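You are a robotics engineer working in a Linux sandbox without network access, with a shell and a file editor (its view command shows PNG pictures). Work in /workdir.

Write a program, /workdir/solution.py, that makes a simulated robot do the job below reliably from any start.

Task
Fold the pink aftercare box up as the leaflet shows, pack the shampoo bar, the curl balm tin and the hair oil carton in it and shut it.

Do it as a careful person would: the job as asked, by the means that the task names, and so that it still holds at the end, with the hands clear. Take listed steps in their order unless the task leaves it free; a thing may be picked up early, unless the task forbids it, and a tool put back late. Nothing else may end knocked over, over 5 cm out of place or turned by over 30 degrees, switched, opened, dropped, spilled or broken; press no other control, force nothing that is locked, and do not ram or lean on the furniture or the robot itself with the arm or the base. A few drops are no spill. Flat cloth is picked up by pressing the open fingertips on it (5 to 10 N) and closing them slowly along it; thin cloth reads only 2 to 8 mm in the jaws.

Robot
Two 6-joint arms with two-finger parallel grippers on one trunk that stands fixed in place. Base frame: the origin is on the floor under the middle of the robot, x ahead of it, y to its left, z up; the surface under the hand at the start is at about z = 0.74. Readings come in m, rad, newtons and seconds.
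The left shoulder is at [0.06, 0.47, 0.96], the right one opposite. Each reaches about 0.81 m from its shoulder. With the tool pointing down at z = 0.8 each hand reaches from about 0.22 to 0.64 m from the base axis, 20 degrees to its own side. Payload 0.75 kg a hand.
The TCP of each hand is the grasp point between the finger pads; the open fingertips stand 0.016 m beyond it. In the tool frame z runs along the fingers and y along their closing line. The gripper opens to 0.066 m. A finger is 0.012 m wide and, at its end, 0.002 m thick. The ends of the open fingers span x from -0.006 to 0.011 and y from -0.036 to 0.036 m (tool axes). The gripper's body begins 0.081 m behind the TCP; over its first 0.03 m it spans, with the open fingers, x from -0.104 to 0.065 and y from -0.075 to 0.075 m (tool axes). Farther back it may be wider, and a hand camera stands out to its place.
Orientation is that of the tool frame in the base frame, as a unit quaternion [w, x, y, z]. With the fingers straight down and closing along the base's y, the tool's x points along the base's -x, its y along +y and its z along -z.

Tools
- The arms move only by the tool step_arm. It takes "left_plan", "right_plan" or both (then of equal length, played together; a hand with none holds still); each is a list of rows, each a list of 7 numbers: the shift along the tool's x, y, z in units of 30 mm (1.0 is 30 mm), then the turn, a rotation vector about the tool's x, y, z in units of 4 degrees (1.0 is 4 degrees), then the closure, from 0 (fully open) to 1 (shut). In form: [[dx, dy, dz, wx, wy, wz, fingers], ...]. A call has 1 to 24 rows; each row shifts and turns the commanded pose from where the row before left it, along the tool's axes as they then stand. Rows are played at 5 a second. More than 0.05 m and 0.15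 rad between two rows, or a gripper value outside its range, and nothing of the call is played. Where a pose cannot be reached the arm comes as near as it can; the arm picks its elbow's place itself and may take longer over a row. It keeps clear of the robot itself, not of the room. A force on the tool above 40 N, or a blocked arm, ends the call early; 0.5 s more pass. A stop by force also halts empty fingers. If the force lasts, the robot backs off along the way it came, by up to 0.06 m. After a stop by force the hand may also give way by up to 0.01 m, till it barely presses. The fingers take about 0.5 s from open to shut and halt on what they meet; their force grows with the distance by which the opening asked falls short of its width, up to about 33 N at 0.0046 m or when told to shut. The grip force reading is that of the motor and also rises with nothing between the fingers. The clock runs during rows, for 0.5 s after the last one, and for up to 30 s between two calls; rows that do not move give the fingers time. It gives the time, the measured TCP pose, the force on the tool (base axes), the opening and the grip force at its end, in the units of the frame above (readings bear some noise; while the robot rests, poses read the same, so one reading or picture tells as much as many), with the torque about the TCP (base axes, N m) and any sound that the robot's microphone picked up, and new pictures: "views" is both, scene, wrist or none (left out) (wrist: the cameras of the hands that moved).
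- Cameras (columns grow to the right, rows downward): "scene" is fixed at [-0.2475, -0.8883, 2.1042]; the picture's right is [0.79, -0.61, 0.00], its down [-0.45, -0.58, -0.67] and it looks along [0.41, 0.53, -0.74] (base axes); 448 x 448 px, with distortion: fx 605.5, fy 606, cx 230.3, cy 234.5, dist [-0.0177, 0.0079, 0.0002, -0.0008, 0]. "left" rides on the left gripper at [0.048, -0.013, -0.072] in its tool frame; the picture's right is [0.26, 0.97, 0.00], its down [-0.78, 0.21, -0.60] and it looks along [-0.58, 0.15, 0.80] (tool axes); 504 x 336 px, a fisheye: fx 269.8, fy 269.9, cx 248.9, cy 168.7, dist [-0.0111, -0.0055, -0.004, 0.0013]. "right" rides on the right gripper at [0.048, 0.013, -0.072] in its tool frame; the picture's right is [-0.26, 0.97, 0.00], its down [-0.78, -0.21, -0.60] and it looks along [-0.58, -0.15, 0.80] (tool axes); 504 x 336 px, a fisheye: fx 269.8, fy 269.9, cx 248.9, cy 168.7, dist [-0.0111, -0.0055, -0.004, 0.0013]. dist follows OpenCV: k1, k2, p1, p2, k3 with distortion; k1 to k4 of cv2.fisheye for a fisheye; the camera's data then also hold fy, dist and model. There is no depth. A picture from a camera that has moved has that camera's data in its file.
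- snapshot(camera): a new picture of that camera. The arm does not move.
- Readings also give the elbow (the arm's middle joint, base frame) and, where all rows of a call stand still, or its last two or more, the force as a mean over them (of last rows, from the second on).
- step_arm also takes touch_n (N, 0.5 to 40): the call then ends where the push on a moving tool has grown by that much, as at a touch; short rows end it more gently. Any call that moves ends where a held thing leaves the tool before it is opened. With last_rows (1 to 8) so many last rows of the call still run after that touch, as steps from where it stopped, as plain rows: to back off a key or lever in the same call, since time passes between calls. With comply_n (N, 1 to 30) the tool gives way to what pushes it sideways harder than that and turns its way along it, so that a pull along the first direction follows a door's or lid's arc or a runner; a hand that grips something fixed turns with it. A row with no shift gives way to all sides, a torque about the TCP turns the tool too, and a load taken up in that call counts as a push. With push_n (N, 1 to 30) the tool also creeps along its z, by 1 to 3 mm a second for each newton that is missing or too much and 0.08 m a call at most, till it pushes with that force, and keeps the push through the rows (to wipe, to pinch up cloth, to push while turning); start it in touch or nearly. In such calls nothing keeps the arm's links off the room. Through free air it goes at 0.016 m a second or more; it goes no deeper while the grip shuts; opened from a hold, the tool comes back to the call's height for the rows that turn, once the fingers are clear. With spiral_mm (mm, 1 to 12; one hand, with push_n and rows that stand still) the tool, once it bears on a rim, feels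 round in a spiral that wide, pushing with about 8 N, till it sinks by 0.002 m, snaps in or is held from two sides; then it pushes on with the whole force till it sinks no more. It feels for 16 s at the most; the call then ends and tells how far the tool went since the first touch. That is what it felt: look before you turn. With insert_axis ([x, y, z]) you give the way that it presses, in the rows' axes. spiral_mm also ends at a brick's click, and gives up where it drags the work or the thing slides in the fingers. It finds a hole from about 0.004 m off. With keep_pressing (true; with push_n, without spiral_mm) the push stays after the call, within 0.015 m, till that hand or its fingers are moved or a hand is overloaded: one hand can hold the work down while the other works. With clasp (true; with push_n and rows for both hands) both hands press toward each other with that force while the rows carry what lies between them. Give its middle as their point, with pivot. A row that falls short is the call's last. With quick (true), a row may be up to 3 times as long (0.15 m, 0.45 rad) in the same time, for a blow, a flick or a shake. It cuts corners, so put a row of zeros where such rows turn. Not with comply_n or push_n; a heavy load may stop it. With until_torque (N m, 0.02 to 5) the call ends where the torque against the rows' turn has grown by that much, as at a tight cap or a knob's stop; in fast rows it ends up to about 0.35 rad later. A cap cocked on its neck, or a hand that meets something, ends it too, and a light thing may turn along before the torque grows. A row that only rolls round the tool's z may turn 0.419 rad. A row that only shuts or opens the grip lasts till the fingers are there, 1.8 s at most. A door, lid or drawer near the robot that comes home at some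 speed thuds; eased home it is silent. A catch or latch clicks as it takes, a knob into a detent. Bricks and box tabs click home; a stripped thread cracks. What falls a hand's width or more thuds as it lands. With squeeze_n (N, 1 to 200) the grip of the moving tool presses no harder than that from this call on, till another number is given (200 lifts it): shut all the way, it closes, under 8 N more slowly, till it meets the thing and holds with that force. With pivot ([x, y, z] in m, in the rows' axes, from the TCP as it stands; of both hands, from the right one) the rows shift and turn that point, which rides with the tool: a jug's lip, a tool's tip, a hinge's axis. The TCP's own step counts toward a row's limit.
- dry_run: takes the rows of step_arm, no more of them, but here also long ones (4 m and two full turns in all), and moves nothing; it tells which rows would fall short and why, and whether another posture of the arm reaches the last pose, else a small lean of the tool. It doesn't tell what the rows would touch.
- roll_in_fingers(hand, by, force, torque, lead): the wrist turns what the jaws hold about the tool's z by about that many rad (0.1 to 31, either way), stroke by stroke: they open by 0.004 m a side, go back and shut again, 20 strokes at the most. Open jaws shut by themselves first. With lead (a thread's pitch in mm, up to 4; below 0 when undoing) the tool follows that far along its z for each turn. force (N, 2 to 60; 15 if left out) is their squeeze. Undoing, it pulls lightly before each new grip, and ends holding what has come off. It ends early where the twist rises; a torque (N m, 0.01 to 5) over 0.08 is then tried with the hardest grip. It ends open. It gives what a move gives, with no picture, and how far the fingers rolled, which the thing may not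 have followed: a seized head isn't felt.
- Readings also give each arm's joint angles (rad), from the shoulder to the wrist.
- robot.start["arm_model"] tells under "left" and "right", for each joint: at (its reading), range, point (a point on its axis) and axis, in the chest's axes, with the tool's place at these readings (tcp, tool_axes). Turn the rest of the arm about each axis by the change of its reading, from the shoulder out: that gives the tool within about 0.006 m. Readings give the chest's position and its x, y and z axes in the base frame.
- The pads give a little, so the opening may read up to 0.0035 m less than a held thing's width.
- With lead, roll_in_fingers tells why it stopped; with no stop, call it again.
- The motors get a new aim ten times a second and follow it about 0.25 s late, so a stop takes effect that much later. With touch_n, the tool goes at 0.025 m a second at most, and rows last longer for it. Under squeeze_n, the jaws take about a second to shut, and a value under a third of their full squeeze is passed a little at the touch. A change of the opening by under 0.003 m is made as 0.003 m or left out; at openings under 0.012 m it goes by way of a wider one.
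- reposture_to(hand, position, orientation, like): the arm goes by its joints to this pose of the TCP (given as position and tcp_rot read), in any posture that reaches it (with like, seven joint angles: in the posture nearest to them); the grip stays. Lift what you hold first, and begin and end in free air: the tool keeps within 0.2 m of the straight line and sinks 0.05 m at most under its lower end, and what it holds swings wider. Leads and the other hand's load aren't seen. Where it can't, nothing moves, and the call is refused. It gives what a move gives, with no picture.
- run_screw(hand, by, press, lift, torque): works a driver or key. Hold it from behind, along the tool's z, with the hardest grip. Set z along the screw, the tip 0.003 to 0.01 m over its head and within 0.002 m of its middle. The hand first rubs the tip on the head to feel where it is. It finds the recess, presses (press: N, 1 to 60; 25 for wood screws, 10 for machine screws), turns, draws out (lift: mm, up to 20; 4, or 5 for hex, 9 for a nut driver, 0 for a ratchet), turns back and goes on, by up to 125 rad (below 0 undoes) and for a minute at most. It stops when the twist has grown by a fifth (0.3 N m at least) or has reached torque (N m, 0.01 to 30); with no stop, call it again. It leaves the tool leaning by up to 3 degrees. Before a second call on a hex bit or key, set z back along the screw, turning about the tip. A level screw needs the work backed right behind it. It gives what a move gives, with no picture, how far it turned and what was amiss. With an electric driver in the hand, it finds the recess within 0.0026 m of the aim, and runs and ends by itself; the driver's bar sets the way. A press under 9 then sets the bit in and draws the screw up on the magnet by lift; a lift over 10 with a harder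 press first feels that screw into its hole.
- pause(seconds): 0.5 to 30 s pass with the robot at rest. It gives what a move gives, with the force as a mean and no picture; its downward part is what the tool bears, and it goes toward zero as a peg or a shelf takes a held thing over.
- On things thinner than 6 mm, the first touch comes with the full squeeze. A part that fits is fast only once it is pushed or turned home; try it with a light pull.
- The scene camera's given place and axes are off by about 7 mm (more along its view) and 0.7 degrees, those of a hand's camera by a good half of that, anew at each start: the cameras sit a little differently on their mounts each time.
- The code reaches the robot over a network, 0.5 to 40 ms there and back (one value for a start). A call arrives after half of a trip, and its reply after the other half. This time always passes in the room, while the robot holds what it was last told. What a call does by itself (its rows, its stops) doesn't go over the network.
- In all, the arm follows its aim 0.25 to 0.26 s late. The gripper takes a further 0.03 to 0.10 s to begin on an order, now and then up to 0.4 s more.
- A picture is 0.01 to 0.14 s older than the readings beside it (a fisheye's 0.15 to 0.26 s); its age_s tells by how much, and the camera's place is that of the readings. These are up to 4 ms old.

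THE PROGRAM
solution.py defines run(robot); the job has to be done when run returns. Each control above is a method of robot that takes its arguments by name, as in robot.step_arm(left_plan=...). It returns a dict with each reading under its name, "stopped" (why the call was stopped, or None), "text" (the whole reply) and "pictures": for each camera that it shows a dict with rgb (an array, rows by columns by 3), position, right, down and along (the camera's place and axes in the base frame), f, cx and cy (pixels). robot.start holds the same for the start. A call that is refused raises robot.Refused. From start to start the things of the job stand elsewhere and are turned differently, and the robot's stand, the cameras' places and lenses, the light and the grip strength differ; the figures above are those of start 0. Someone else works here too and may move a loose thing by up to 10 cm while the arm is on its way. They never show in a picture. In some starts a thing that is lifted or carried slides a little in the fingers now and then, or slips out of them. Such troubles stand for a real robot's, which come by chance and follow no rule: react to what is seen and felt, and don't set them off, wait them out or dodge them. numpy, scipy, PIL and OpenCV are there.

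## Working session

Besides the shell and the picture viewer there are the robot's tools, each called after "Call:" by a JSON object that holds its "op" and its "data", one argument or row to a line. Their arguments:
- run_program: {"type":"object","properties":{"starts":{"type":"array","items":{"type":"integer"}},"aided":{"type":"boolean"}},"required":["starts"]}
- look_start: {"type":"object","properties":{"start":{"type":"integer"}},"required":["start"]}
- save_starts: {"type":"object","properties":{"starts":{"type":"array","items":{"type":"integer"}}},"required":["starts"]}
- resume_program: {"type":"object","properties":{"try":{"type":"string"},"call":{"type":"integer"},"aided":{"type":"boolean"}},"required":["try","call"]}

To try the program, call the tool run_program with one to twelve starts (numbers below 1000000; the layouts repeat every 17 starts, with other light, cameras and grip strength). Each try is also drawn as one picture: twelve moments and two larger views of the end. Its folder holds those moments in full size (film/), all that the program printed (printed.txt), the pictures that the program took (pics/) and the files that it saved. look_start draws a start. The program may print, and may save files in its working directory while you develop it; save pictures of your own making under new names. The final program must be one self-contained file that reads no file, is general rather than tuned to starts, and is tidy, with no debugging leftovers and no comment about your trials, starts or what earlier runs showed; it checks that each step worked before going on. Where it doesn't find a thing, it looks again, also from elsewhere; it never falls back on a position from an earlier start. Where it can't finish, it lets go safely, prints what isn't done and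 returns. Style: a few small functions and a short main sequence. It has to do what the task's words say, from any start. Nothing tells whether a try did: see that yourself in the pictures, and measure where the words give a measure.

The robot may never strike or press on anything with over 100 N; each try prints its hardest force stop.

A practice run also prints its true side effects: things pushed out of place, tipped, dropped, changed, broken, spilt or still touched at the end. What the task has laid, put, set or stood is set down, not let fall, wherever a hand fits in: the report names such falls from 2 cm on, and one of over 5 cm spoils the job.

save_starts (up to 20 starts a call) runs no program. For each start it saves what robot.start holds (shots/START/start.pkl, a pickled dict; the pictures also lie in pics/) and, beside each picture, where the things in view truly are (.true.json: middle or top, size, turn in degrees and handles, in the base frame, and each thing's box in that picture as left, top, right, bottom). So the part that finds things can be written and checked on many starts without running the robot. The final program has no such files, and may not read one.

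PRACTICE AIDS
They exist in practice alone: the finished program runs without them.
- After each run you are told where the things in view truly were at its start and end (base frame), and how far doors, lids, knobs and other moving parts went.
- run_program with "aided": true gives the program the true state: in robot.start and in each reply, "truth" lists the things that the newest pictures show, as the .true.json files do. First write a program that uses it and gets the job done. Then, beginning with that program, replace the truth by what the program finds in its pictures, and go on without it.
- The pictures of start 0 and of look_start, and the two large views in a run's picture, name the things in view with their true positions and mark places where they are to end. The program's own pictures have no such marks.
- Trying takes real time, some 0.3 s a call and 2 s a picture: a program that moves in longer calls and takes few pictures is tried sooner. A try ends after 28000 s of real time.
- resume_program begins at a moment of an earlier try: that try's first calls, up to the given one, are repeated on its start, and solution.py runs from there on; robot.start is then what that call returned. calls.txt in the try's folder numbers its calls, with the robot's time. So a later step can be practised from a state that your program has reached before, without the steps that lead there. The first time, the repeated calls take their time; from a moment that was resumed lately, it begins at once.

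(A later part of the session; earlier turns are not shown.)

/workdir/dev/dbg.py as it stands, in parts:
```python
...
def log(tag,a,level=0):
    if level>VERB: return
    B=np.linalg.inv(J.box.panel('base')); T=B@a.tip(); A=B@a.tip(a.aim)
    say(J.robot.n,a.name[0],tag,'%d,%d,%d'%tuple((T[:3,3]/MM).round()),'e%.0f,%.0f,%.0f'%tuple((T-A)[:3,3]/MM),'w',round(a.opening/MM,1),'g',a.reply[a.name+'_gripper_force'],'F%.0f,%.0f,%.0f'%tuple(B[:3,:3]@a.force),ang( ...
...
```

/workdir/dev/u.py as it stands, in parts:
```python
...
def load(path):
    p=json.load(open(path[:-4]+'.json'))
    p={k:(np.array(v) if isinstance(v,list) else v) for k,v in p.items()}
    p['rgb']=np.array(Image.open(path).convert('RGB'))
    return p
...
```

```bash
cd /workdir; ls dev runs; cat dev/dbg.py; cat dev/mk.sh dev/flap.txt
```

```text
dev:
base0.py
bundle.py
dbg.py
errm.py
exp_base.py
fake.py
film.py
fing.py
fing2.py
flap.txt
flatfit.py
fric.py
fric2.py
fric3.py
fric4.py
fric5.py
fric6.py
fric7.py
kin.py
lg
mk.sh
p1_arm.py
p2_box.py
p4_job.py
plot.py
top.py
u.py

runs:
002_start0
003_start1
003_start7
004_start7
005_start7
006_start12
006_start7
007_start7
008_start7
009_start7
010_start7
011_start7
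012_start7
013_start7
014_start7
015_start7
016_start7
017_start7
018_start7
019_start7
020_start7
021_start7
022_start7
023_start7
024_start7

import pickle,os
np.set_printoptions(precision=4, suppress=True, linewidth=200)
CAL={(7, 'left'):[1.0, 0.38, 0.01, -4.06, 1.55, 1.48, 4.8, 2.78, 1.48, -0.13, -0.22, -0.3, 4.3, -4.05, 1.0],
(7, 'right'):[0.94, -0.08, 0.43, -3.37, 0.92, -1.33, -3.8, 3.13, 2.87, 0.01, 0.01, -0.09, 4.12, 4.42, -1.79]}
LOG=open('log.txt','w'); PICS=[]; J=None
SHORT={n:''.join(w[0] for w in n.split())+(n.split()[-1][1] if n in('lid','left side','right side') else '') for n in HINGES}
def say(*a): print(*a,file=LOG,flush=True)
def tr(r): return {t['name'][19:] if t['name'].startswith('pink') else t['name']:t for t in r.get('truth',[])}
LAST={}
def ang(r,every=False):
    T=tr(r); o=[]
    if '' in T: t=T['']; o.append('(%d %d %d y%.0f t%.0f)'%(*np.round((np.array(t['centre'])-[0,0,.741])/MM),t['yaw'],t['tilt']))
    return ' '.join(o+['%s:%.0f'%(SHORT[n],T[n]['now']) for n in HINGES if n in T and (abs(T[n]['now']-LAST.get(n,0))>.9 and not LAST.update({n:T[n]['now']}) or every and abs(T[n]['now'])>.9)])
VERB=0
def log(tag,a,level=0):
    if level>VERB: return
    B=np.linalg.inv(J.box.panel('base')); T=B@a.tip(); A=B@a.tip(a.aim)
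    say(J.robot.n,a.name[0],tag,'%d,%d,%d'%tuple((T[:3,3]/MM).round()),'e%.0f,%.0f,%.0f'%tuple((T-A)[:3,3]/MM),'w',round(a.opening/MM,1),'g',a.reply[a.name+'_gripper_force'],'F%.0f,%.0f,%.0f'%tuple(B[:3,:3]@a.force),ang(a.reply))
class Count:
    def __init__(s,r): s.r=r; s.n=int(os.environ.get('N0',0))+N0; s.start=r.start; s.Refused=r.Refused
    def __getattr__(s,k):
        def f(**kw):
            s.n+=1; r=getattr(s.r,k)(**kw)
            s.peak=max(getattr(s,'peak',0),*[np.linalg.norm(r[h+'_ft_force']) for h in ('left','right')])
            if r.get('stopped'): say(s.n,'STOP',r['stopped'])
            for key in r:
                if 'sound' in key or 'hear' in key or 'micro' in key: say(s.n,key,r[key])
            if r.get('pictures'): PICS.append(r); pickle.dump(PICS,open('log.pkl','wb'))
            return r
        return f
class Job:
    def __init__(s,robot):
        global J; J=s
        s.robot=robot=Count(robot); s.left,s.right=Arm(robot,'left'),Arm(robot,'right')
        for a in (s.left,s.right):
            a.offset=np.radians(CAL[7,a.name][:6]); a.shift=np.array(CAL[7,a.name][12:])*MM; a.swing(a.q)
        s.box=Box(0,0,0); s.take(robot.start)
    def take(s,r):
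        T=tr(r)
        if '' in T: s.box.x,s.box.y,s.box.yaw=*T['']['centre'][:2],T['']['yaw']
        for n in HINGES:
            if n in T: s.box.fold[n]=T[n]['now']
    def look(s,a,views='both'):
        a.play([[0.]*6+[1-a.width/OPEN]],views=views); s.take(a.reply); say(s.robot.n,'  pic',len(PICS)-1,ang(a.reply,True),'peak %.0f'%s.robot.peak); s.robot.peak=0
def at(job,p,R=np.eye(3)): return job.box.panel('base')@frame(R@DOWN,np.array(p,float)*MM)
#!/bin/sh
cd /workdir/dev; cat p1_arm.py p2_box.py p4_job.py dbg.py - > ../solution.py; python3 -m py_compile ../solution.py
def flap(job,name,L,v,flip,goal):
    for i in range(4):
        before=job.box.fold[name]
        if before>goal: break
        Lever(job.left,job.box.crease(name),L,before,v,flip).run()
        job.look(job.left,'both')
        if before>55: break
```

```bash
cd /workdir/dev; cat p1_arm.py p2_box.py
```

```text
"""Folds the pink mailer box, packs the three goods and shuts the lid."""
import cv2
import numpy as np
from scipy.spatial.transform import Rotation

MM = 1e-3
JOINTS = [0, 1, 3, 4, 5, 6]
OPEN = 0.066
ELBOW_MIN = 0.55
TABLE = 0.74
TIP = np.array([3.4, 0.0, 15.65]) * MM
DOWN = np.diag([-1.0, 1.0, -1.0])


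def rotv(v):
    return cv2.Rodrigues(np.asarray(v, float))[0]


def logr(R):
    return Rotation.from_matrix(R).as_rotvec()


def rx(deg):
    return rotv([np.radians(deg), 0, 0])


def ry(deg):
    return rotv([0, np.radians(deg), 0])


def rz(deg):
    return rotv([0, 0, np.radians(deg)])


def frame(R, p):
    T = np.eye(4)
    T[:3, :3], T[:3, 3] = R, p
    return T


def apply(T, points):
    return np.asarray(points) @ T[:3, :3].T + T[:3, 3]


def blend(A, B, s):
    R = A[:3, :3] @ rotv(s * logr(A[:3, :3].T @ B[:3, :3]))
    return frame(R, (1 - s) * A[:3, 3] + s * B[:3, 3])


def gap(A, B):
    return np.linalg.norm(A[:3, 3] - B[:3, 3]), np.linalg.norm(logr(A[:3, :3].T @ B[:3, :3]))


class Mishap(Exception):
    """A step did not go as planned."""


class Arm:
    """One arm: its kinematics, its calibration and what its motors were last told."""

    STIFFNESS = np.array([62, 290, 220, 40, 85, 12])
    SAG = np.array([0, 23, 20, 45, 45, 0]) * 1e-3
    DRAG = np.array([2, 2, 2, 2, 2, 0]) * 1e-3
    LOAD_DRAG = np.array([0, 12, 11, 30, 30, 0]) * 1e-3

    def __init__(self, robot, name):
        self.robot, self.name = robot, name
        model = robot.start["arm_model"][name]
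        chest = np.array(robot.start["chest position"])
        self.at = np.array(model["at"])[JOINTS]
        self.range = np.array(model["range"])[JOINTS]
        self.points = np.array(model["point"])[JOINTS] + chest
        axes = np.array(model["axis"])[JOINTS]
        self.axes = axes / np.linalg.norm(axes, axis=1, keepdims=True)
        self.home = frame(Rotation.from_matrix(np.array(model["tool_axes"]).T).as_matrix(), model["tcp"] + chest)
        reach = self.points[4] - self.points[0]
        self.heading = np.arctan2(reach[1], reach[0])
        self.offset, self.shift = np.zeros(6), np.zeros(3)
        self.read(robot.start)
        self.width = min(self.opening, OPEN)
        self.forget()

    def forget(self):
        self.aim, self.told = self.q.copy(), self.q.copy()
        self.bias, self.way, self.push = np.zeros(6), np.zeros(6), np.zeros(3)

    def chain(self, q):
        T, points, axes = np.eye(4), [], []
        for point, axis, angle in zip(self.points, self.axes, q - self.at):
            points.append(apply(T, point))
            axes.append(T[:3, :3] @ axis)
            R = rotv(axis * angle)
            T = T @ frame(R, point - R @ point)
        return T @ self.home, np.array(points), np.array(axes)

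    def tip(self, q=None):
        """True pose of the point midway between the fingertips."""
        T = self.chain((self.q if q is None else q) + self.offset)[0]
        return frame(T[:3, :3], apply(T, TIP) + self.shift)

    def solve(self, tip, q):
        """Joint readings near q that put the fingertips at a true pose, and by how much they miss it."""
        goal = apply(tip, -TIP) - self.shift
        for _ in range(60):
            now, points, axes = self.chain(q + self.offset)
            miss = np.r_[goal - now[:3, 3], 0.2 * logr(tip[:3, :3] @ now[:3, :3].T)]
            if np.abs(miss).max() < 2e-5:
                break
            J = np.r_[np.cross(axes, now[:3, 3] - points).T, 0.2 * axes.T]
            step = J.T @ np.linalg.solve(J @ J.T + 2e-5 * np.eye(6), miss)
            q = q + step * min(1, 0.3 / np.abs(step).max())
            q = np.clip(q, self.range[:, 0] + 0.05, self.range[:, 1] - 0.05)
            q[2] = max(q[2], ELBOW_MIN)
        return q, np.linalg.norm(miss)

    def read(self, reply):
        q = np.array(reply[self.name + "_joint angles"])[JOINTS]
        tcp, points, axes = self.chain(q)
        J = np.cross(axes, tcp[:3, 3] - points).T
        miss = reply[self.name + "_position"] - tcp[:3, 3]
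        self.q = q + J.T @ np.linalg.solve(J @ J.T + 0.02 * np.eye(3), miss)
        self.force = np.array(reply[self.name + "_ft_force"])
        self.opening = reply[self.name + "_width"]
        self.reply = reply

    def lead(self, q, push):
        """Motor aim that holds the joints at q against sag and friction while the fingertips push."""
        tcp, points, axes = self.chain(q)
        masses = ((points[2], 2, 0.5), (points[4], 4, 0.5), (apply(tcp, [0, 0, -0.1]), 6, 1.0))
        load = sum(m * (np.arange(6) < n) * np.cross(axes, points - p)[:, 2] for p, n, m in masses)
        self.way = np.clip(self.way + (q - self.aim) / 3e-3, -1, 1)
        if push[2] < 0:
            self.way[1:3] = 1, 0
        self.aim = q
        effort = np.cross(axes, apply(tcp, TIP) - points) @ push / self.STIFFNESS
        return q + self.way * (self.DRAG + self.LOAD_DRAG * np.abs(load)) - self.SAG * load + self.bias + effort

    def rows_to(self, told, width):
        start, rows = self.told, []
        length, turn = gap(self.chain(start)[0], self.chain(told)[0])
        n = int(max(length / 0.045, turn / 0.135)) + 1
        for s in np.arange(1, n + 1) / n:
            A, self.told = self.chain(self.told)[0], start + s * (told - start)
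            step = np.linalg.inv(A) @ self.chain(self.told)[0]
            row = (*step[:3, 3] / 0.03, *np.degrees(logr(step[:3, :3])) / 4, np.clip(1 - width / OPEN, 0, 1))
            rows.append([float(v) for v in row])
        self.width = width
        return rows

    def play(self, rows, **options):
        for i in range(0, len(rows), 24):
            self.read(self.robot.step_arm(**{self.name + "_plan": rows[i:i + 24]}, **options))
            if self.reply["stopped"]:
                self.forget()
                self.width = min(self.opening, OPEN)
                raise Mishap(self.reply["stopped"])

    def route(self, goals, step):
        """Joint angles and jaw openings, row by row, through (tip pose, opening) goals."""
        route, q, width = [], self.aim, self.width
        for goal, new_width in goals:
            start = self.tip(q)
            length, turn = gap(start, goal)
            n = int(max(length / step, turn / min(5 * step, 0.12))) + 1
            for s in np.arange(1, n + 1) / n:
                q, miss = self.solve(blend(start, goal, s), q)
                route.append((q, width + s * (new_width - width)))
            if miss > 4 * MM:
                raise Mishap("the %s hand does not reach" % self.name)
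            width = new_width
        return route

    def follow(self, route, push=(0, 0, 0), wait=0, **options):
        before, self.push, rows = self.push, np.array(push, float), []
        for i, (q, width) in enumerate(route):
            s = min(1, (i + 1) / min(3, len(route)))
            rows += self.rows_to(self.lead(q, before + s * (self.push - before)), width)
        self.play(rows + [[0.0] * 6 + rows[-1][6:]] * wait, **options)

    def go(self, goals, step=0.02, **options):
        self.follow(self.route(goals, step), **options)

    def grip(self, width, squeeze=200, wait=4):
        self.follow([(self.aim, width)], self.push, wait, squeeze_n=squeeze)

    def trim(self):
        """Take the miss of the last free move into account in the next ones."""
        self.bias = np.clip(self.bias + 0.8 * (self.aim - self.q), -0.012, 0.012)

    def press(self, newtons):
        """Push down where the fingertips stand, correcting by the force that is felt."""
        push = np.array([0.0, 0.0, -newtons])
        for _ in range(3):
            self.follow([(self.aim, self.width)], push, wait=3)
            if abs(self.force[2] - newtons) < 3:
                break
            push[2] = np.clip(push[2] + 0.8 * (self.force[2] - newtons), -newtons - 10, -1)

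    def posture(self, tips):
        """Joint angles, elbow up and wrist unflipped, for a run of tip poses; None where it is out of reach."""
        away = tips[0][:2, 3] - self.points[0][:2]
        waist = self.at[0] + self.axes[0][2] * (np.arctan2(away[1], away[0]) - self.heading)
        for roll in (0.0, 2.0, -2.0):
            q, run = np.array([waist, 0.4, 1.5, 0.0, 1.2, roll]), []
            for tip in tips:
                q, miss = self.solve(tip, q)
                if miss > MM or q[4] < 0.1:
                    break
                run.append(q)
            else:
                return np.array(run)
        return None

    def travel(self, tip, width, clear):
        """Go through free air, at least at height clear, to a tip pose."""
        lifted = [T.copy() for T in (self.tip(self.aim), tip)]
        for T in lifted:
            T[2, 3] = max(T[2, 3], clear)
        run = self.posture([lifted[1], tip])
        if run is None:
            raise Mishap("the %s hand does not reach" % self.name)
        if self.tip()[2, 3] < clear - 0.01:
            self.go([(lifted[0], self.width)], 0.035)
        self.swing(run[0])
        self.go([(tip, width)], 0.03, squeeze_n=200)

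    def swing(self, q):
        """Go by the joints to a posture; the motors' aim is then known anew."""
        self.forget()
        self.told = self.lead(q, self.push)
        T = self.chain(self.told)[0]
        x, y, z, w = Rotation.from_matrix(T[:3, :3]).as_quat()
        self.read(self.robot.reposture_to(hand=self.name, position=T[:3, 3].tolist(), orientation=[w, x, y, z],
                                          like=np.insert(self.told, 2, 0).tolist()))


CARD = 3.0
HINGES = {  # panel: parent, a point of its crease on the flat blank (mm), the direction in which it runs out
    "right side": ("base", (81.5, 0), 0),
    "left side": ("base", (-81.5, 0), 180),
    "right front ear": ("right side", (81.5, -73.2), -90),
    "right back ear": ("right side", (81.5, 73.2), 90),
    "left front ear": ("left side", (-81.5, -73.2), -90),
    "left back ear": ("left side", (-81.5, 73.2), 90),
    "front wall": ("base", (0, -76.5), -90),
    "wall top": ("front wall", (0, -125.7), -90),
    "inner wall": ("wall top", (0, -132.6), -90),
    "back wall": ("base", (0, 76.5), 90),
    "lid": ("back wall", (0, 125.7), 90),
    "right lid wing": ("lid", (77, 197), 0),
    "left lid wing": ("lid", (-77, 197), 180),
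    "lid flap": ("lid", (0, 268.6), 90),
}


class Box:
    """Where the blank lies and how far each crease is folded (degrees)."""

    def __init__(self, x, y, yaw):
        self.x, self.y, self.yaw = x, y, yaw
        self.fold = dict.fromkeys(HINGES, 0.0)

    def panel(self, name, fold=None):
        """Takes points of the flat blank (m, z up from its underside) to where this panel has them."""
        if name == "base":
            return frame(rz(self.yaw), [self.x, self.y, TABLE])
        parent, point, heading = HINGES[name]
        point = np.array([*point, CARD / 2]) * MM
        R = rz(heading) @ ry(-{**self.fold, **(fold or {})}[name]) @ rz(-heading)
        return self.panel(parent, fold) @ frame(R, point - R @ point)

    def crease(self, name, fold=None):
        """Frame on a crease: x runs out along the unfolded panel, y along the crease, z to the inside."""
        parent, point, heading = HINGES[name]
        return self.panel(parent, fold) @ frame(rz(heading), np.array([*point, CARD / 2]) * MM)
```

```bash
cd /workdir/dev; cat p4_job.py; echo ------; tail -60 ../solution.py
```

```text
def across(F, u, w, tilt, width=0.0, v=0.0, flip=1):
    """Tip pose for jaws that close across the crease F and lean inward by tilt, the inner tip at u, v, w (mm)."""
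    R = ry(-tilt)
    return F @ frame(R @ rz(-90 * flip) @ DOWN, (np.array([u, v, w]) + R @ [width / 2, 0, 0]) * MM)


def raised(T, height):
    return frame(np.eye(3), [0, 0, height]) @ T


def alight(arm, tip, width, clear, heights=(22, 8)):
    """Come straight down on a pose, trimming the arm's error on the way."""
    arm.travel(raised(tip, 60 * MM), width, clear)
    for height in heights:
        arm.go([(raised(tip, height * MM), width)], 0.015)
        arm.trim()
    arm.go([(tip, width)], 0.004)


class Lever:
    """One fingertip stands inside a crease and holds the blank while the other works the flap."""

    def __init__(self, arm, F, length, angle, v, flip):
        self.arm, self.F, self.length, self.v, self.flip = arm, F, length, v, flip
        self.rise = length * np.sin(np.radians(angle))
        self.inside = min(59 - length * np.cos(np.radians(angle)) - CARD / 2 * self.rise / length, 33)
        self.lean = -1.8 if angle < 12 else 1

    def pose(self, lean, opening, lift=0.0):
        return across(self.F, -self.inside, CARD / 2 + lift, lean, opening, self.v, self.flip)

    def span(self, lean):
        """Jaw opening at which the flap's edge stays where the outer finger caught it."""
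        t = np.radians(lean)
        return np.sqrt(max(self.length ** 2 - (self.rise + self.inside * np.sin(t)) ** 2, 0)) + self.inside * np.cos(t)

    def catch(self, squeeze):
        self.arm.grip((self.span(0) - 7) * MM, squeeze, wait=6)
        log("caught", self.arm, 1)

    def rock(self, lean, **options):
        slack = self.arm.opening / MM - self.span(self.lean)
        leans = np.linspace(self.lean, lean, 2 + int(abs(lean - self.lean) / 3.5))[1:]
        goals = [(self.pose(a, self.span(a) + slack), (self.span(a) + slack - 5) * MM) for a in leans]
        self.lean = lean
        self.arm.go(goals, 0.024, push=self.arm.push, **options)
        log("rock %d %.1f" % (lean, self.span(lean) + slack), self.arm, 1)

    def jaws(self, lean, opening, step=0.012, **options):
        self.lean = lean
        self.arm.go([(self.pose(lean, opening), opening * MM)], step, **{"push": self.arm.push, **options})
        log("jaws %d %d" % (lean, opening), self.arm, 1)

    def upright(self, lean):
        arm = self.arm
        self.jaws(self.lean, min(66, arm.opening / MM + 4), push=(0, 0, -8), squeeze_n=200)
        arm.go([(self.pose(0.6 * self.lean, 58), 58 * MM), (self.pose(lean, 66), OPEN)], 0.01, push=arm.push)
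        self.lean = lean
        log("upright", arm, 1)

    def shut(self):
        """Close the jaws step by step; tells whether they came all the way."""
        while self.arm.opening > 11 * MM:
            opening = max(self.arm.opening / MM - 10, 6)
            self.jaws(42, opening, 0.002, squeeze_n=10)
            if self.arm.opening / MM > opening + 4:
                return self.arm.opening < 25 * MM
        return True

    def fold(self):
        if self.rise < 2:
            self.arm.press(23)
            self.catch(15)
            self.rock(14)
            self.rock(2)
            self.jaws(-1.5, min(66, self.arm.opening / MM + 6), 0.003, squeeze_n=200)
        if self.rise < 0.33 * self.length:
            self.arm.press(19)
            self.catch(9)
            self.rock(16)
            self.rock(32)
            self.rock(44, squeeze_n=8)
            self.upright(0)
            self.rise = 0.42 * self.length
        for _ in range(2):
            self.arm.press(19)
            if self.rise < 0.75 * self.length:
                self.catch(9)
                for lean in (16, 30, 42):
                    self.rock(lean)
            else:
                self.jaws(20, 54, squeeze_n=10)
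                self.jaws(42, 34)
            if self.shut():
                break
            self.upright(0)
            self.rise = 0.62 * self.length

    def leave(self):
        self.upright(2)
        self.arm.go([(self.pose(2, 66, 6), OPEN), (self.pose(2, 66, 60), OPEN)], 0.015)
        log("off", self.arm)

    def run(self):
        alight(self.arm, self.pose(self.lean, 66), OPEN, TABLE + 0.09)
        try:
            self.fold()
        except Mishap as e:
            say("MISHAP", e)
        self.leave()


def pointing(heading, tilt, roll=0):
    """Tool axes for fingers that lean by tilt so as to point along heading (degrees)."""
    return rz(heading) @ ry(-tilt) @ rz(roll) @ DOWN


def on_box(job, point, R):
    return job.box.panel("base") @ frame(R, np.array(point, float) * MM)


def slide(arm, end, width):
    """Carry what lies under the fingertips to a pose, making up for the arm's give."""
    goal = end.copy()
    for _ in range(3):
        arm.go([(goal, width)], 0.012, push=arm.push)
        miss = (end - arm.tip())[:2, 3]
        log("slid", arm)
        if np.linalg.norm(miss) < 3 * MM:
            break
        goal[:2, 3] += miss
    arm.go([(raised(blend(goal, end, 0.7), 0.001), width)], push=arm.push / 2)


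def drag(job, x, y, yaw):
    """Press both fingertips on the base and slide the blank to a place."""
    arm, spot = job.left, frame(pointing(-90, 0), np.array([0, 20, CARD]) * MM)
    alight(arm, job.box.panel("base") @ spot, 0.05, TABLE + 0.09, heights=(10,))
    arm.press(9)
    end = frame(rz(yaw), [x, y, TABLE]) @ spot
    slide(arm, end, 0.05)
    arm.go([(raised(end, 0.006), 0.05), (raised(end, 0.07), OPEN)], 0.02)


def hold_down(job, arm, point, R, newtons, width=0.0):
    alight(arm, on_box(job, point, R), width, TABLE + 0.09, heights=(10,))
    arm.press(newtons)
    log("holds", arm)


def let_go(arm, height=0.08):
    here = arm.tip(arm.aim)
    arm.go([(raised(here, 0.006), arm.width), (raised(here, height), arm.width)], 0.03)


def pinch_ear(job, name):
    arm = job.left
    side = HINGES[name][0]
    up = 1 if (side == "right side") == ("back" in name) else -1
    F = job.box.crease(name, {side: 88})

    def pose(angle, height, flip):
        R = ry(-angle) @ rx(90 * up) @ rz(90 - 90 * flip) @ DOWN
        return F @ frame(R, ry(-angle) @ [44 * MM, -up * height * MM, 0])

    angles = np.linspace(0, 162, 10)
    runs = {flip: arm.posture([pose(a, 31, flip) for a in angles]) for flip in (1, -1)}
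    flip = min((f for f in runs if runs[f] is not None), key=lambda f: np.abs(runs[f][:, 5]).max())
    say("flip", flip, runs[flip][[0, -1]].round(2).tolist(), [f for f in runs if runs[f] is None])
    alight(arm, pose(0, 31, flip), 44 * MM, TABLE + 0.09, heights=(30,))
    arm.grip(0, 15, wait=6)
    log("pinched", arm)
    arm.go([(pose(a, 31, flip), 0) for a in angles[1:]], 0.024)
    log("turned", arm)
    arm.go([(pose(a, 31, flip), 0) for a in (144, 126, 108, 92)], 0.024)
    arm.go([(pose(90, 31, flip), 0.016), (pose(90, 36, flip), 0.02), (pose(90, 80, flip), 0.03)], 0.015, squeeze_n=200)
    log("left", arm)
------
def tr(r): return {t['name'][19:] if t['name'].startswith('pink') else t['name']:t for t in r.get('truth',[])}
LAST={}
def ang(r,every=False):
    T=tr(r); o=[]
    if '' in T: t=T['']; o.append('(%d %d %d y%.0f t%.0f)'%(*np.round((np.array(t['centre'])-[0,0,.741])/MM),t['yaw'],t['tilt']))
    return ' '.join(o+['%s:%.0f'%(SHORT[n],T[n]['now']) for n in HINGES if n in T and (abs(T[n]['now']-LAST.get(n,0))>.9 and not LAST.update({n:T[n]['now']}) or every and abs(T[n]['now'])>.9)])
VERB=0
def log(tag,a,level=0):
    if level>VERB: return
    B=np.linalg.inv(J.box.panel('base')); T=B@a.tip(); A=B@a.tip(a.aim)
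    say(J.robot.n,a.name[0],tag,'%d,%d,%d'%tuple((T[:3,3]/MM).round()),'e%.0f,%.0f,%.0f'%tuple((T-A)[:3,3]/MM),'w',round(a.opening/MM,1),'g',a.reply[a.name+'_gripper_force'],'F%.0f,%.0f,%.0f'%tuple(B[:3,:3]@a.force),ang(a.reply))
class Count:
    def __init__(s,r): s.r=r; s.n=int(os.environ.get('N0',0))+N0; s.start=r.start; s.Refused=r.Refused
    def __getattr__(s,k):
        def f(**kw):
            s.n+=1; r=getattr(s.r,k)(**kw)
            s.peak=max(getattr(s,'peak',0),*[np.linalg.norm(r[h+'_ft_force']) for h in ('left','right')])
            if r.get('stopped'): say(s.n,'STOP',r['stopped'])
            for key in r:
                if 'sound' in key or 'hear' in key or 'micro' in key: say(s.n,key,r[key])
            if r.get('pictures'): PICS.append(r); pickle.dump(PICS,open('log.pkl','wb'))
            return r
        return f
class Job:
    def __init__(s,robot):
        global J; J=s
        s.robot=robot=Count(robot); s.left,s.right=Arm(robot,'left'),Arm(robot,'right')
        for a in (s.left,s.right):
            a.offset=np.radians(CAL[7,a.name][:6]); a.shift=np.array(CAL[7,a.name][12:])*MM; a.swing(a.q)
        s.box=Box(0,0,0); s.take(robot.start)
    def take(s,r):
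        T=tr(r)
        if '' in T: s.box.x,s.box.y,s.box.yaw=*T['']['centre'][:2],T['']['yaw']
        for n in HINGES:
            if n in T: s.box.fold[n]=T[n]['now']
    def look(s,a,views='both'):
        a.play([[0.]*6+[1-a.width/OPEN]],views=views); s.take(a.reply); say(s.robot.n,'  pic',len(PICS)-1,ang(a.reply,True),'peak %.0f'%s.robot.peak); s.robot.peak=0
def at(job,p,R=np.eye(3)): return job.box.panel('base')@frame(R@DOWN,np.array(p,float)*MM)
def flap(job,name,L,v,flip,goal):
    for i in range(4):
        before=job.box.fold[name]
        if before>goal: break
        Lever(job.left,job.box.crease(name),L,before,v,flip).run()
        job.look(job.left,'both')
        if before>55: break
N0=0
def run(robot):
    job=Job(robot); a=job.left; b=job.right
    b.travel(frame(pointing(60,20),[.33,-.2,.88]),0,.9)
    drag(job,.39,.19,0); job.look(a,'scene')
    flap(job,'right side',49.3,0,1,76)
    drag(job,.385,.19,0); job.look(a,'scene')
    flap(job,'left side',49.3,0,-1,76)
    say('SIDES DONE',job.robot.n)
    drag(job,.385,.19,0); job.look(a,'scene')
    for x,names in ((-62,('right back ear','right front ear')),(62,('left front ear','left back ear'))):
        hold_down(job,b,(x,-168,3),pointing(65,38),8)
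        for n in names: pinch_ear(job,n); job.look(a)
        let_go(b)
    say('EARS DONE',job.robot.n)
```

View /workdir/start0/pics/000_scene.png

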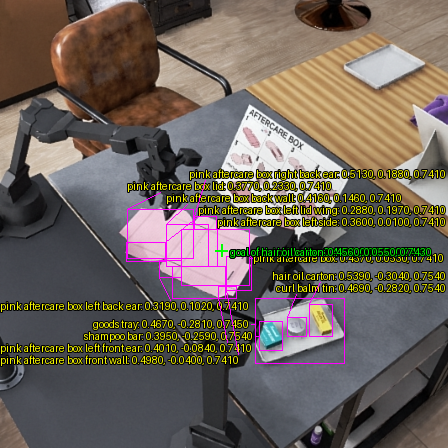

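```bash
cd /workdir/dev; cat fake.py; cat film.py; cat lg; ls ../runs/023_start7 ../runs/023_start7/pics | head -40; ls ../shots/7
```

```text
# kinematic stand-in for the robot: checks that a program runs and stays in reach
import sys,pickle,os,json,numpy as np,runpy
os.makedirs('/tmp/fake',exist_ok=True); os.chdir('/tmp/fake')
G=runpy.run_path('/workdir/solution.py')
def make(seed,G=G):
    st=pickle.load(open(f'/workdir/shots/{seed}/start.pkl','rb'))
    class R:
        class Refused(Exception): pass
        start=st
    return R
if __name__=='__main__':
    from types import SimpleNamespace as NS
    a=G['Arm'](make(7),'left'); B=G['Box'](.385,.07,0); B.fold['right side']=B.fold['left side']=85
    print(a.posture([G['across'](B.crease('right side'),-8,1.5,t,55) for t in (0,25,50)]).round(2))
    print(a.posture([G['across'](B.crease('left side'),-8,1.5,t,55,0,-1) for t in (0,25,50)]).round(2))
    rx,ry,rz,DOWN=[G[k] for k in('rx','ry','rz','DOWN')]
    for name in ('right front ear','left front ear','right back ear','left back ear'):
        side=G['HINGES'][name][0]; up = 1 if (side == "right side") == ("back" in name) else -1
        F=B.crease(name); print(name,(F[:3,:3]@rx(90*up)@DOWN).round(1).tolist(), (F[:3,:3]@[0,-up,0]).round(1))
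import sys
from u import *
# usage: film.py run [crop]  : sheet of the logged pictures
d=sorted(glob.glob('/workdir/runs/*'))[-1] if len(sys.argv)<2 or sys.argv[1]=='-' else glob.glob('/workdir/runs/'+sys.argv[1]+'*')[-1]
L=pickle.load(open(d+'/log.pkl','rb')); ims=[]
sel=[int(a) for a in sys.argv[2:]] or range(len(L))
for i in sel:
    for c,p in L[i]['pictures'].items():
        if c=='scene':
            t=[t for t in L[i].get('truth',[]) if t['name']=='pink aftercare box']
            uv=proj(p,np.array(t[0]['centre'] if t else [.38,.1,.74])+[0,0,.04]); r=.2*p['f']/np.linalg.norm(p['position']-[.38,.1,.74])
            im=Image.fromarray(p['rgb']).resize((504,336),Image.LANCZOS,box=tuple(np.clip([uv[0]-r*1.2,uv[1]-r*.8,uv[0]+r*1.2,uv[1]+r*.8],0,448)))
        else: im=Image.fromarray(np.rot90(p['rgb'],2))
        im=np.array(im); cv2.putText(im,str(i),(5,20),0,.7,(0,255,0),2); ims.append(im)
sheet(ims,3 if len(ims)<10 else 4)
cat $(ls -d /workdir/runs/* | tail -1)/log.txt
../runs/023_start7:
calls.txt
film
film.png
log.pkl
log.txt
pics
printed.txt
solution.py

../runs/023_start7/pics:
179_left.json
179_left.png
179_scene.json
179_scene.png
183_left.json
183_left.png
183_scene.json
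183_scene.png
206_left.json
206_left.png
206_scene.json
206_scene.png
231_left.json
231_left.png
231_scene.json
231_scene.png
247_left.json
247_left.png
247_scene.json
247_scene.png
260_left.json
260_left.png
260_scene.json
260_scene.png
pics
start.pkl
```

```bash
cd /workdir/dev; sed -i 's/s.start=r.start; s.Refused=r.Refused/s.start=r.start; s.Refused=r.Refused; s.peak=0/' dbg.py
python3 - <<'E'
import pickle
st=pickle.load(open('/workdir/shots/7/start.pkl','rb'))
print({k:(type(v).__name__) for k,v in st.items()})
L=pickle.load(open('/workdir/runs/023_start7/log.pkl','rb'))
r=L[-1]
print({k:(v if k not in('pictures','truth','text') else '...') for k,v in r.items()})
print(r['text'][:1500])
for t in r['truth']: print(t)
E
```

```text
{'stopped': 'NoneType', 'text': 'str', 'time_s': 'float', 'left_position': 'list', 'left_tcp_rot': 'list', 'left_ft_force': 'list', 'left_wrist_torque': 'list', 'left_width': 'float', 'left_gripper_force': 'float', 'left_joint angles': 'list', 'left_elbow': 'list', 'right_position': 'list', 'right_tcp_rot': 'list', 'right_ft_force': 'list', 'right_wrist_torque': 'list', 'right_width': 'float', 'right_gripper_force': 'float', 'right_joint angles': 'list', 'right_elbow': 'list', 'chest position': 'list', 'chest axes': 'list', 'pictures': 'dict', 'arm_model': 'dict'}
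{'stopped': None, 'text': '...', 'time_s': 346.1, 'left_position': [0.4177, 0.1723, 0.8321], 'left_tcp_rot': [-0.045, -0.196, 0.979, -0.034], 'left_ft_force': [0.1, -0.2, -3.1], 'left_mean force': [0.44, -0.19, -3.92], 'left_wrist_torque': [-0.11, -0.13, 0.01], 'left_width': 0.0297, 'left_gripper_force': 0.1, 'left_joint angles': [0.646, 0.555, 0.0, 1.552, 0.129, 1.047, 0.974], 'left_elbow': [0.2271, 0.3449, 1.184], 'right_position': [0.3283, -0.2735, 0.9421], 'right_tcp_rot': [0.016, -0.472, 0.881, 0.029], 'right_ft_force': [-0.7, -0.8, -0.5], 'right_mean force': [0.33, 0.11, 0.02], 'right_wrist_torque': [-0.02, -0.01, -0.01], 'right_width': 0.0659, 'right_gripper_force': 0.1, 'right_joint angles': [0.6, -0.033, 0.0, 2.016, 0.059, 1.121, -0.408], 'right_elbow': [0.1011, -0.4419, 1.262], "left joints allow a turn about the tool's z of": [4.014, -2.094], 'chest position': [-0.0, -0.0001, 0.96], 'chest axes': [[1.0, 0.0, 0.0], [0.0, 1.0, 0.0], [0.0, 0.0, 1.0]], 'stops so far': '1, the hardest at 40 N', 'truth': '...', 'pictures': '...'}
time_s: 346.1
left_position: [0.4177, 0.1723, 0.8321]
left_tcp_rot: [-0.045, -0.196, 0.979, -0.034]
left_ft_force: [0.1, -0.2, -3.1]
left_mean force: [0.44, -0.19, -3.92]
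left_wrist_torque: [-0.11, -0.13, 0.01]
left_width: 0.0297
left_gripper_force: 0.1
left_joint angles: [0.646, 0.555, 0.0, 1.552, 0.129, 1.047, 0.974]
left_elbow: [0.2271, 0.3449, 1.184]
right_position: [0.3283, -0.2735, 0.9421]
right_tcp_rot: [0.016, -0.472, 0.881, 0.029]
right_ft_force: [-0.7, -0.8, -0.5]
right_mean force: [0.33, 0.11, 0.02]
right_wrist_torque: [-0.02, -0.01, -0.01]
right_width: 0.0659
right_gripper_force: 0.1
right_joint angles: [0.6, -0.033, 0.0, 2.016, 0.059, 1.121, -0.408]
right_elbow: [0.1011, -0.4419, 1.262]
left joints allow a turn about the tool's z of: [4.014, -2.094]
chest position: [-0.0, -0.0001, 0.96]
chest axes: [[1.0, 0.0, 0.0], [0.0, 1.0, 0.0], [0.0, 0.0, 1.0]]
stops so far: 1, the hardest at 40 N
{'name': 'pink aftercare box', 'centre': [0.433, 0.078, 0.742], 'size': [0.163, 0.153, 0.003], 'yaw': 39.0, 'tilt': 0, 'foot_top_z': [0.74, 0.743]}
{'name': 'shampoo bar', 'centre': [0.49, -0.268, 0.754], 'size': [0.062, 0.048, 0.02], 'yaw': 107.0, 'tilt': 0, 'foot_top_z': [0.744, 0.764]}
{'name': 'pink aftercare box inside', 'top': [0.432, 0.079, 0.743], 'size': [0.136, 0.116], 'yaw': 39.0}
{'name': 'curl balm tin', 'centre': [0.414, -0.286, 0.754], 'size': [0.05, 0.05, 0.02], 'yaw': 95.0, 'tilt': 0, 'foot_top_z': [0.744, 0.764]}
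{'name': 'hair oil carton', 'centre': [0.343, -0.302, 0.754], 'size': [0.088, 0.028, 0.02], 'yaw': 100.0, 'tilt': 0, 'foot_top_z': [0.744, 0.764]}
{'name': 'pink aftercare box right back ear', 'centre': [0.428, 0.182, 0.771], 'handles': [[0.408, 0.176, 0.771]], 'moves': 'turns', 'axis': [0.17, 0.14, 0.97], 'pivot': [0.455, 0.19, 0.766], 'now': 67.3, 'shut_open': [90.0, 0.0]}
{'name': 'pink aftercare box back wall', 'centre': [0.369, 0.156, 0.742], 'moves': 'turns', 'axis': [0.77, 0.63, 0.0], 'pivot': [0.385, 0.137, 0.742], 'now': -0.1, 'shut_open': [90.0, 0.0]}
{'name': 'pink aftercare box right side', 'centre': [0.501, 0.133, 0.766], 'moves': 'turns', 'axis': [0.63, -0.77, 0.0], 'pivot': [0.496, 0.13, 0.742], 'now': 77.0, 'shut_open': [90.0, 0.0]}
{'name': 'pink aftercare box right lid wing', 'centre': [0.366, 0.282, 0.76], 'handles': [[0.36, 0.291, 0.774]], 'moves': 'turns', 'axis': [0.63, -0.77, 0.0], 'pivot': [0.368, 0.28, 0.741], 'now': 88.2, 'shut_open': [90.0, 0.0]}
{'name': 'pink aftercare box lid', 'centre': [0.308, 0.231, 0.741], 'moves': 'turns', 'axis': [0.77, 0.63, 0.0], 'pivot': [0.354, 0.175, 0.741], 'now': 0.0, 'shut_open': [90.0, 0.0]}
{'name': 'pink aftercare box left back ear', 'centre': [0.299, 0.098, 0.764], 'handles': [[0.289, 0.117, 0.755]], 'moves': 'turns', 'axis': [0.29, 0.24, -0.92], 'pivot': [0.317, 0.077, 0.765], 'now': 0.1, 'shut_open': [90.0, 0.0]}
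{'name': 'pink aftercare box left side', 'centre': [0.363, 0.021, 0.764], 'moves': 'turns', 'axis': [-0.63, 0.77, 0.0], 'pivot': [0.37, 0.026, 0.742], 'now': 67.7, 'shut_open': [90.0, 0.0]}
{'name': 'pink aftercare box right front ear', 'centre': [0.566, 0.054, 0.765], 'handles': [[0.58, 0.037, 0.761]], 'moves': 'turns', 'axis': [-0.17, -0.14, -0.97], 'pivot': [0.547, 0.077, 0.766], 'now': -1.1, 'shut_open': [90.0, 0.0]}
{'name': 'pink aftercare box left lid wing', 'centre': [0.232, 0.172, 0.742], 'handles': [[0.214, 0.172, 0.742]], 'moves': 'turns', 'axis': [-0.63, 0.77, 0.0], 'pivot': [0.249, 0.182, 0.741], 'now': 0.1, 'shut_open': [90.0, 0.0]}
{'name': 'pink aftercare box front wall', 'centre': [0.498, 0.0, 0.742], 'moves': 'turns', 'axis': [-0.77, -0.63, 0.0], 'pivot': [0.482, 0.019, 0.741], 'now': 0.6, 'shut_open': [90.0, 0.0]}
{'name': 'goods tray', 'centre': [0.417, -0.285, 0.745], 'size': [0.14, 0.235, 0.01], 'yaw': 103.0, 'tilt': 0, 'foot_top_z': [0.74, 0.75]}
```

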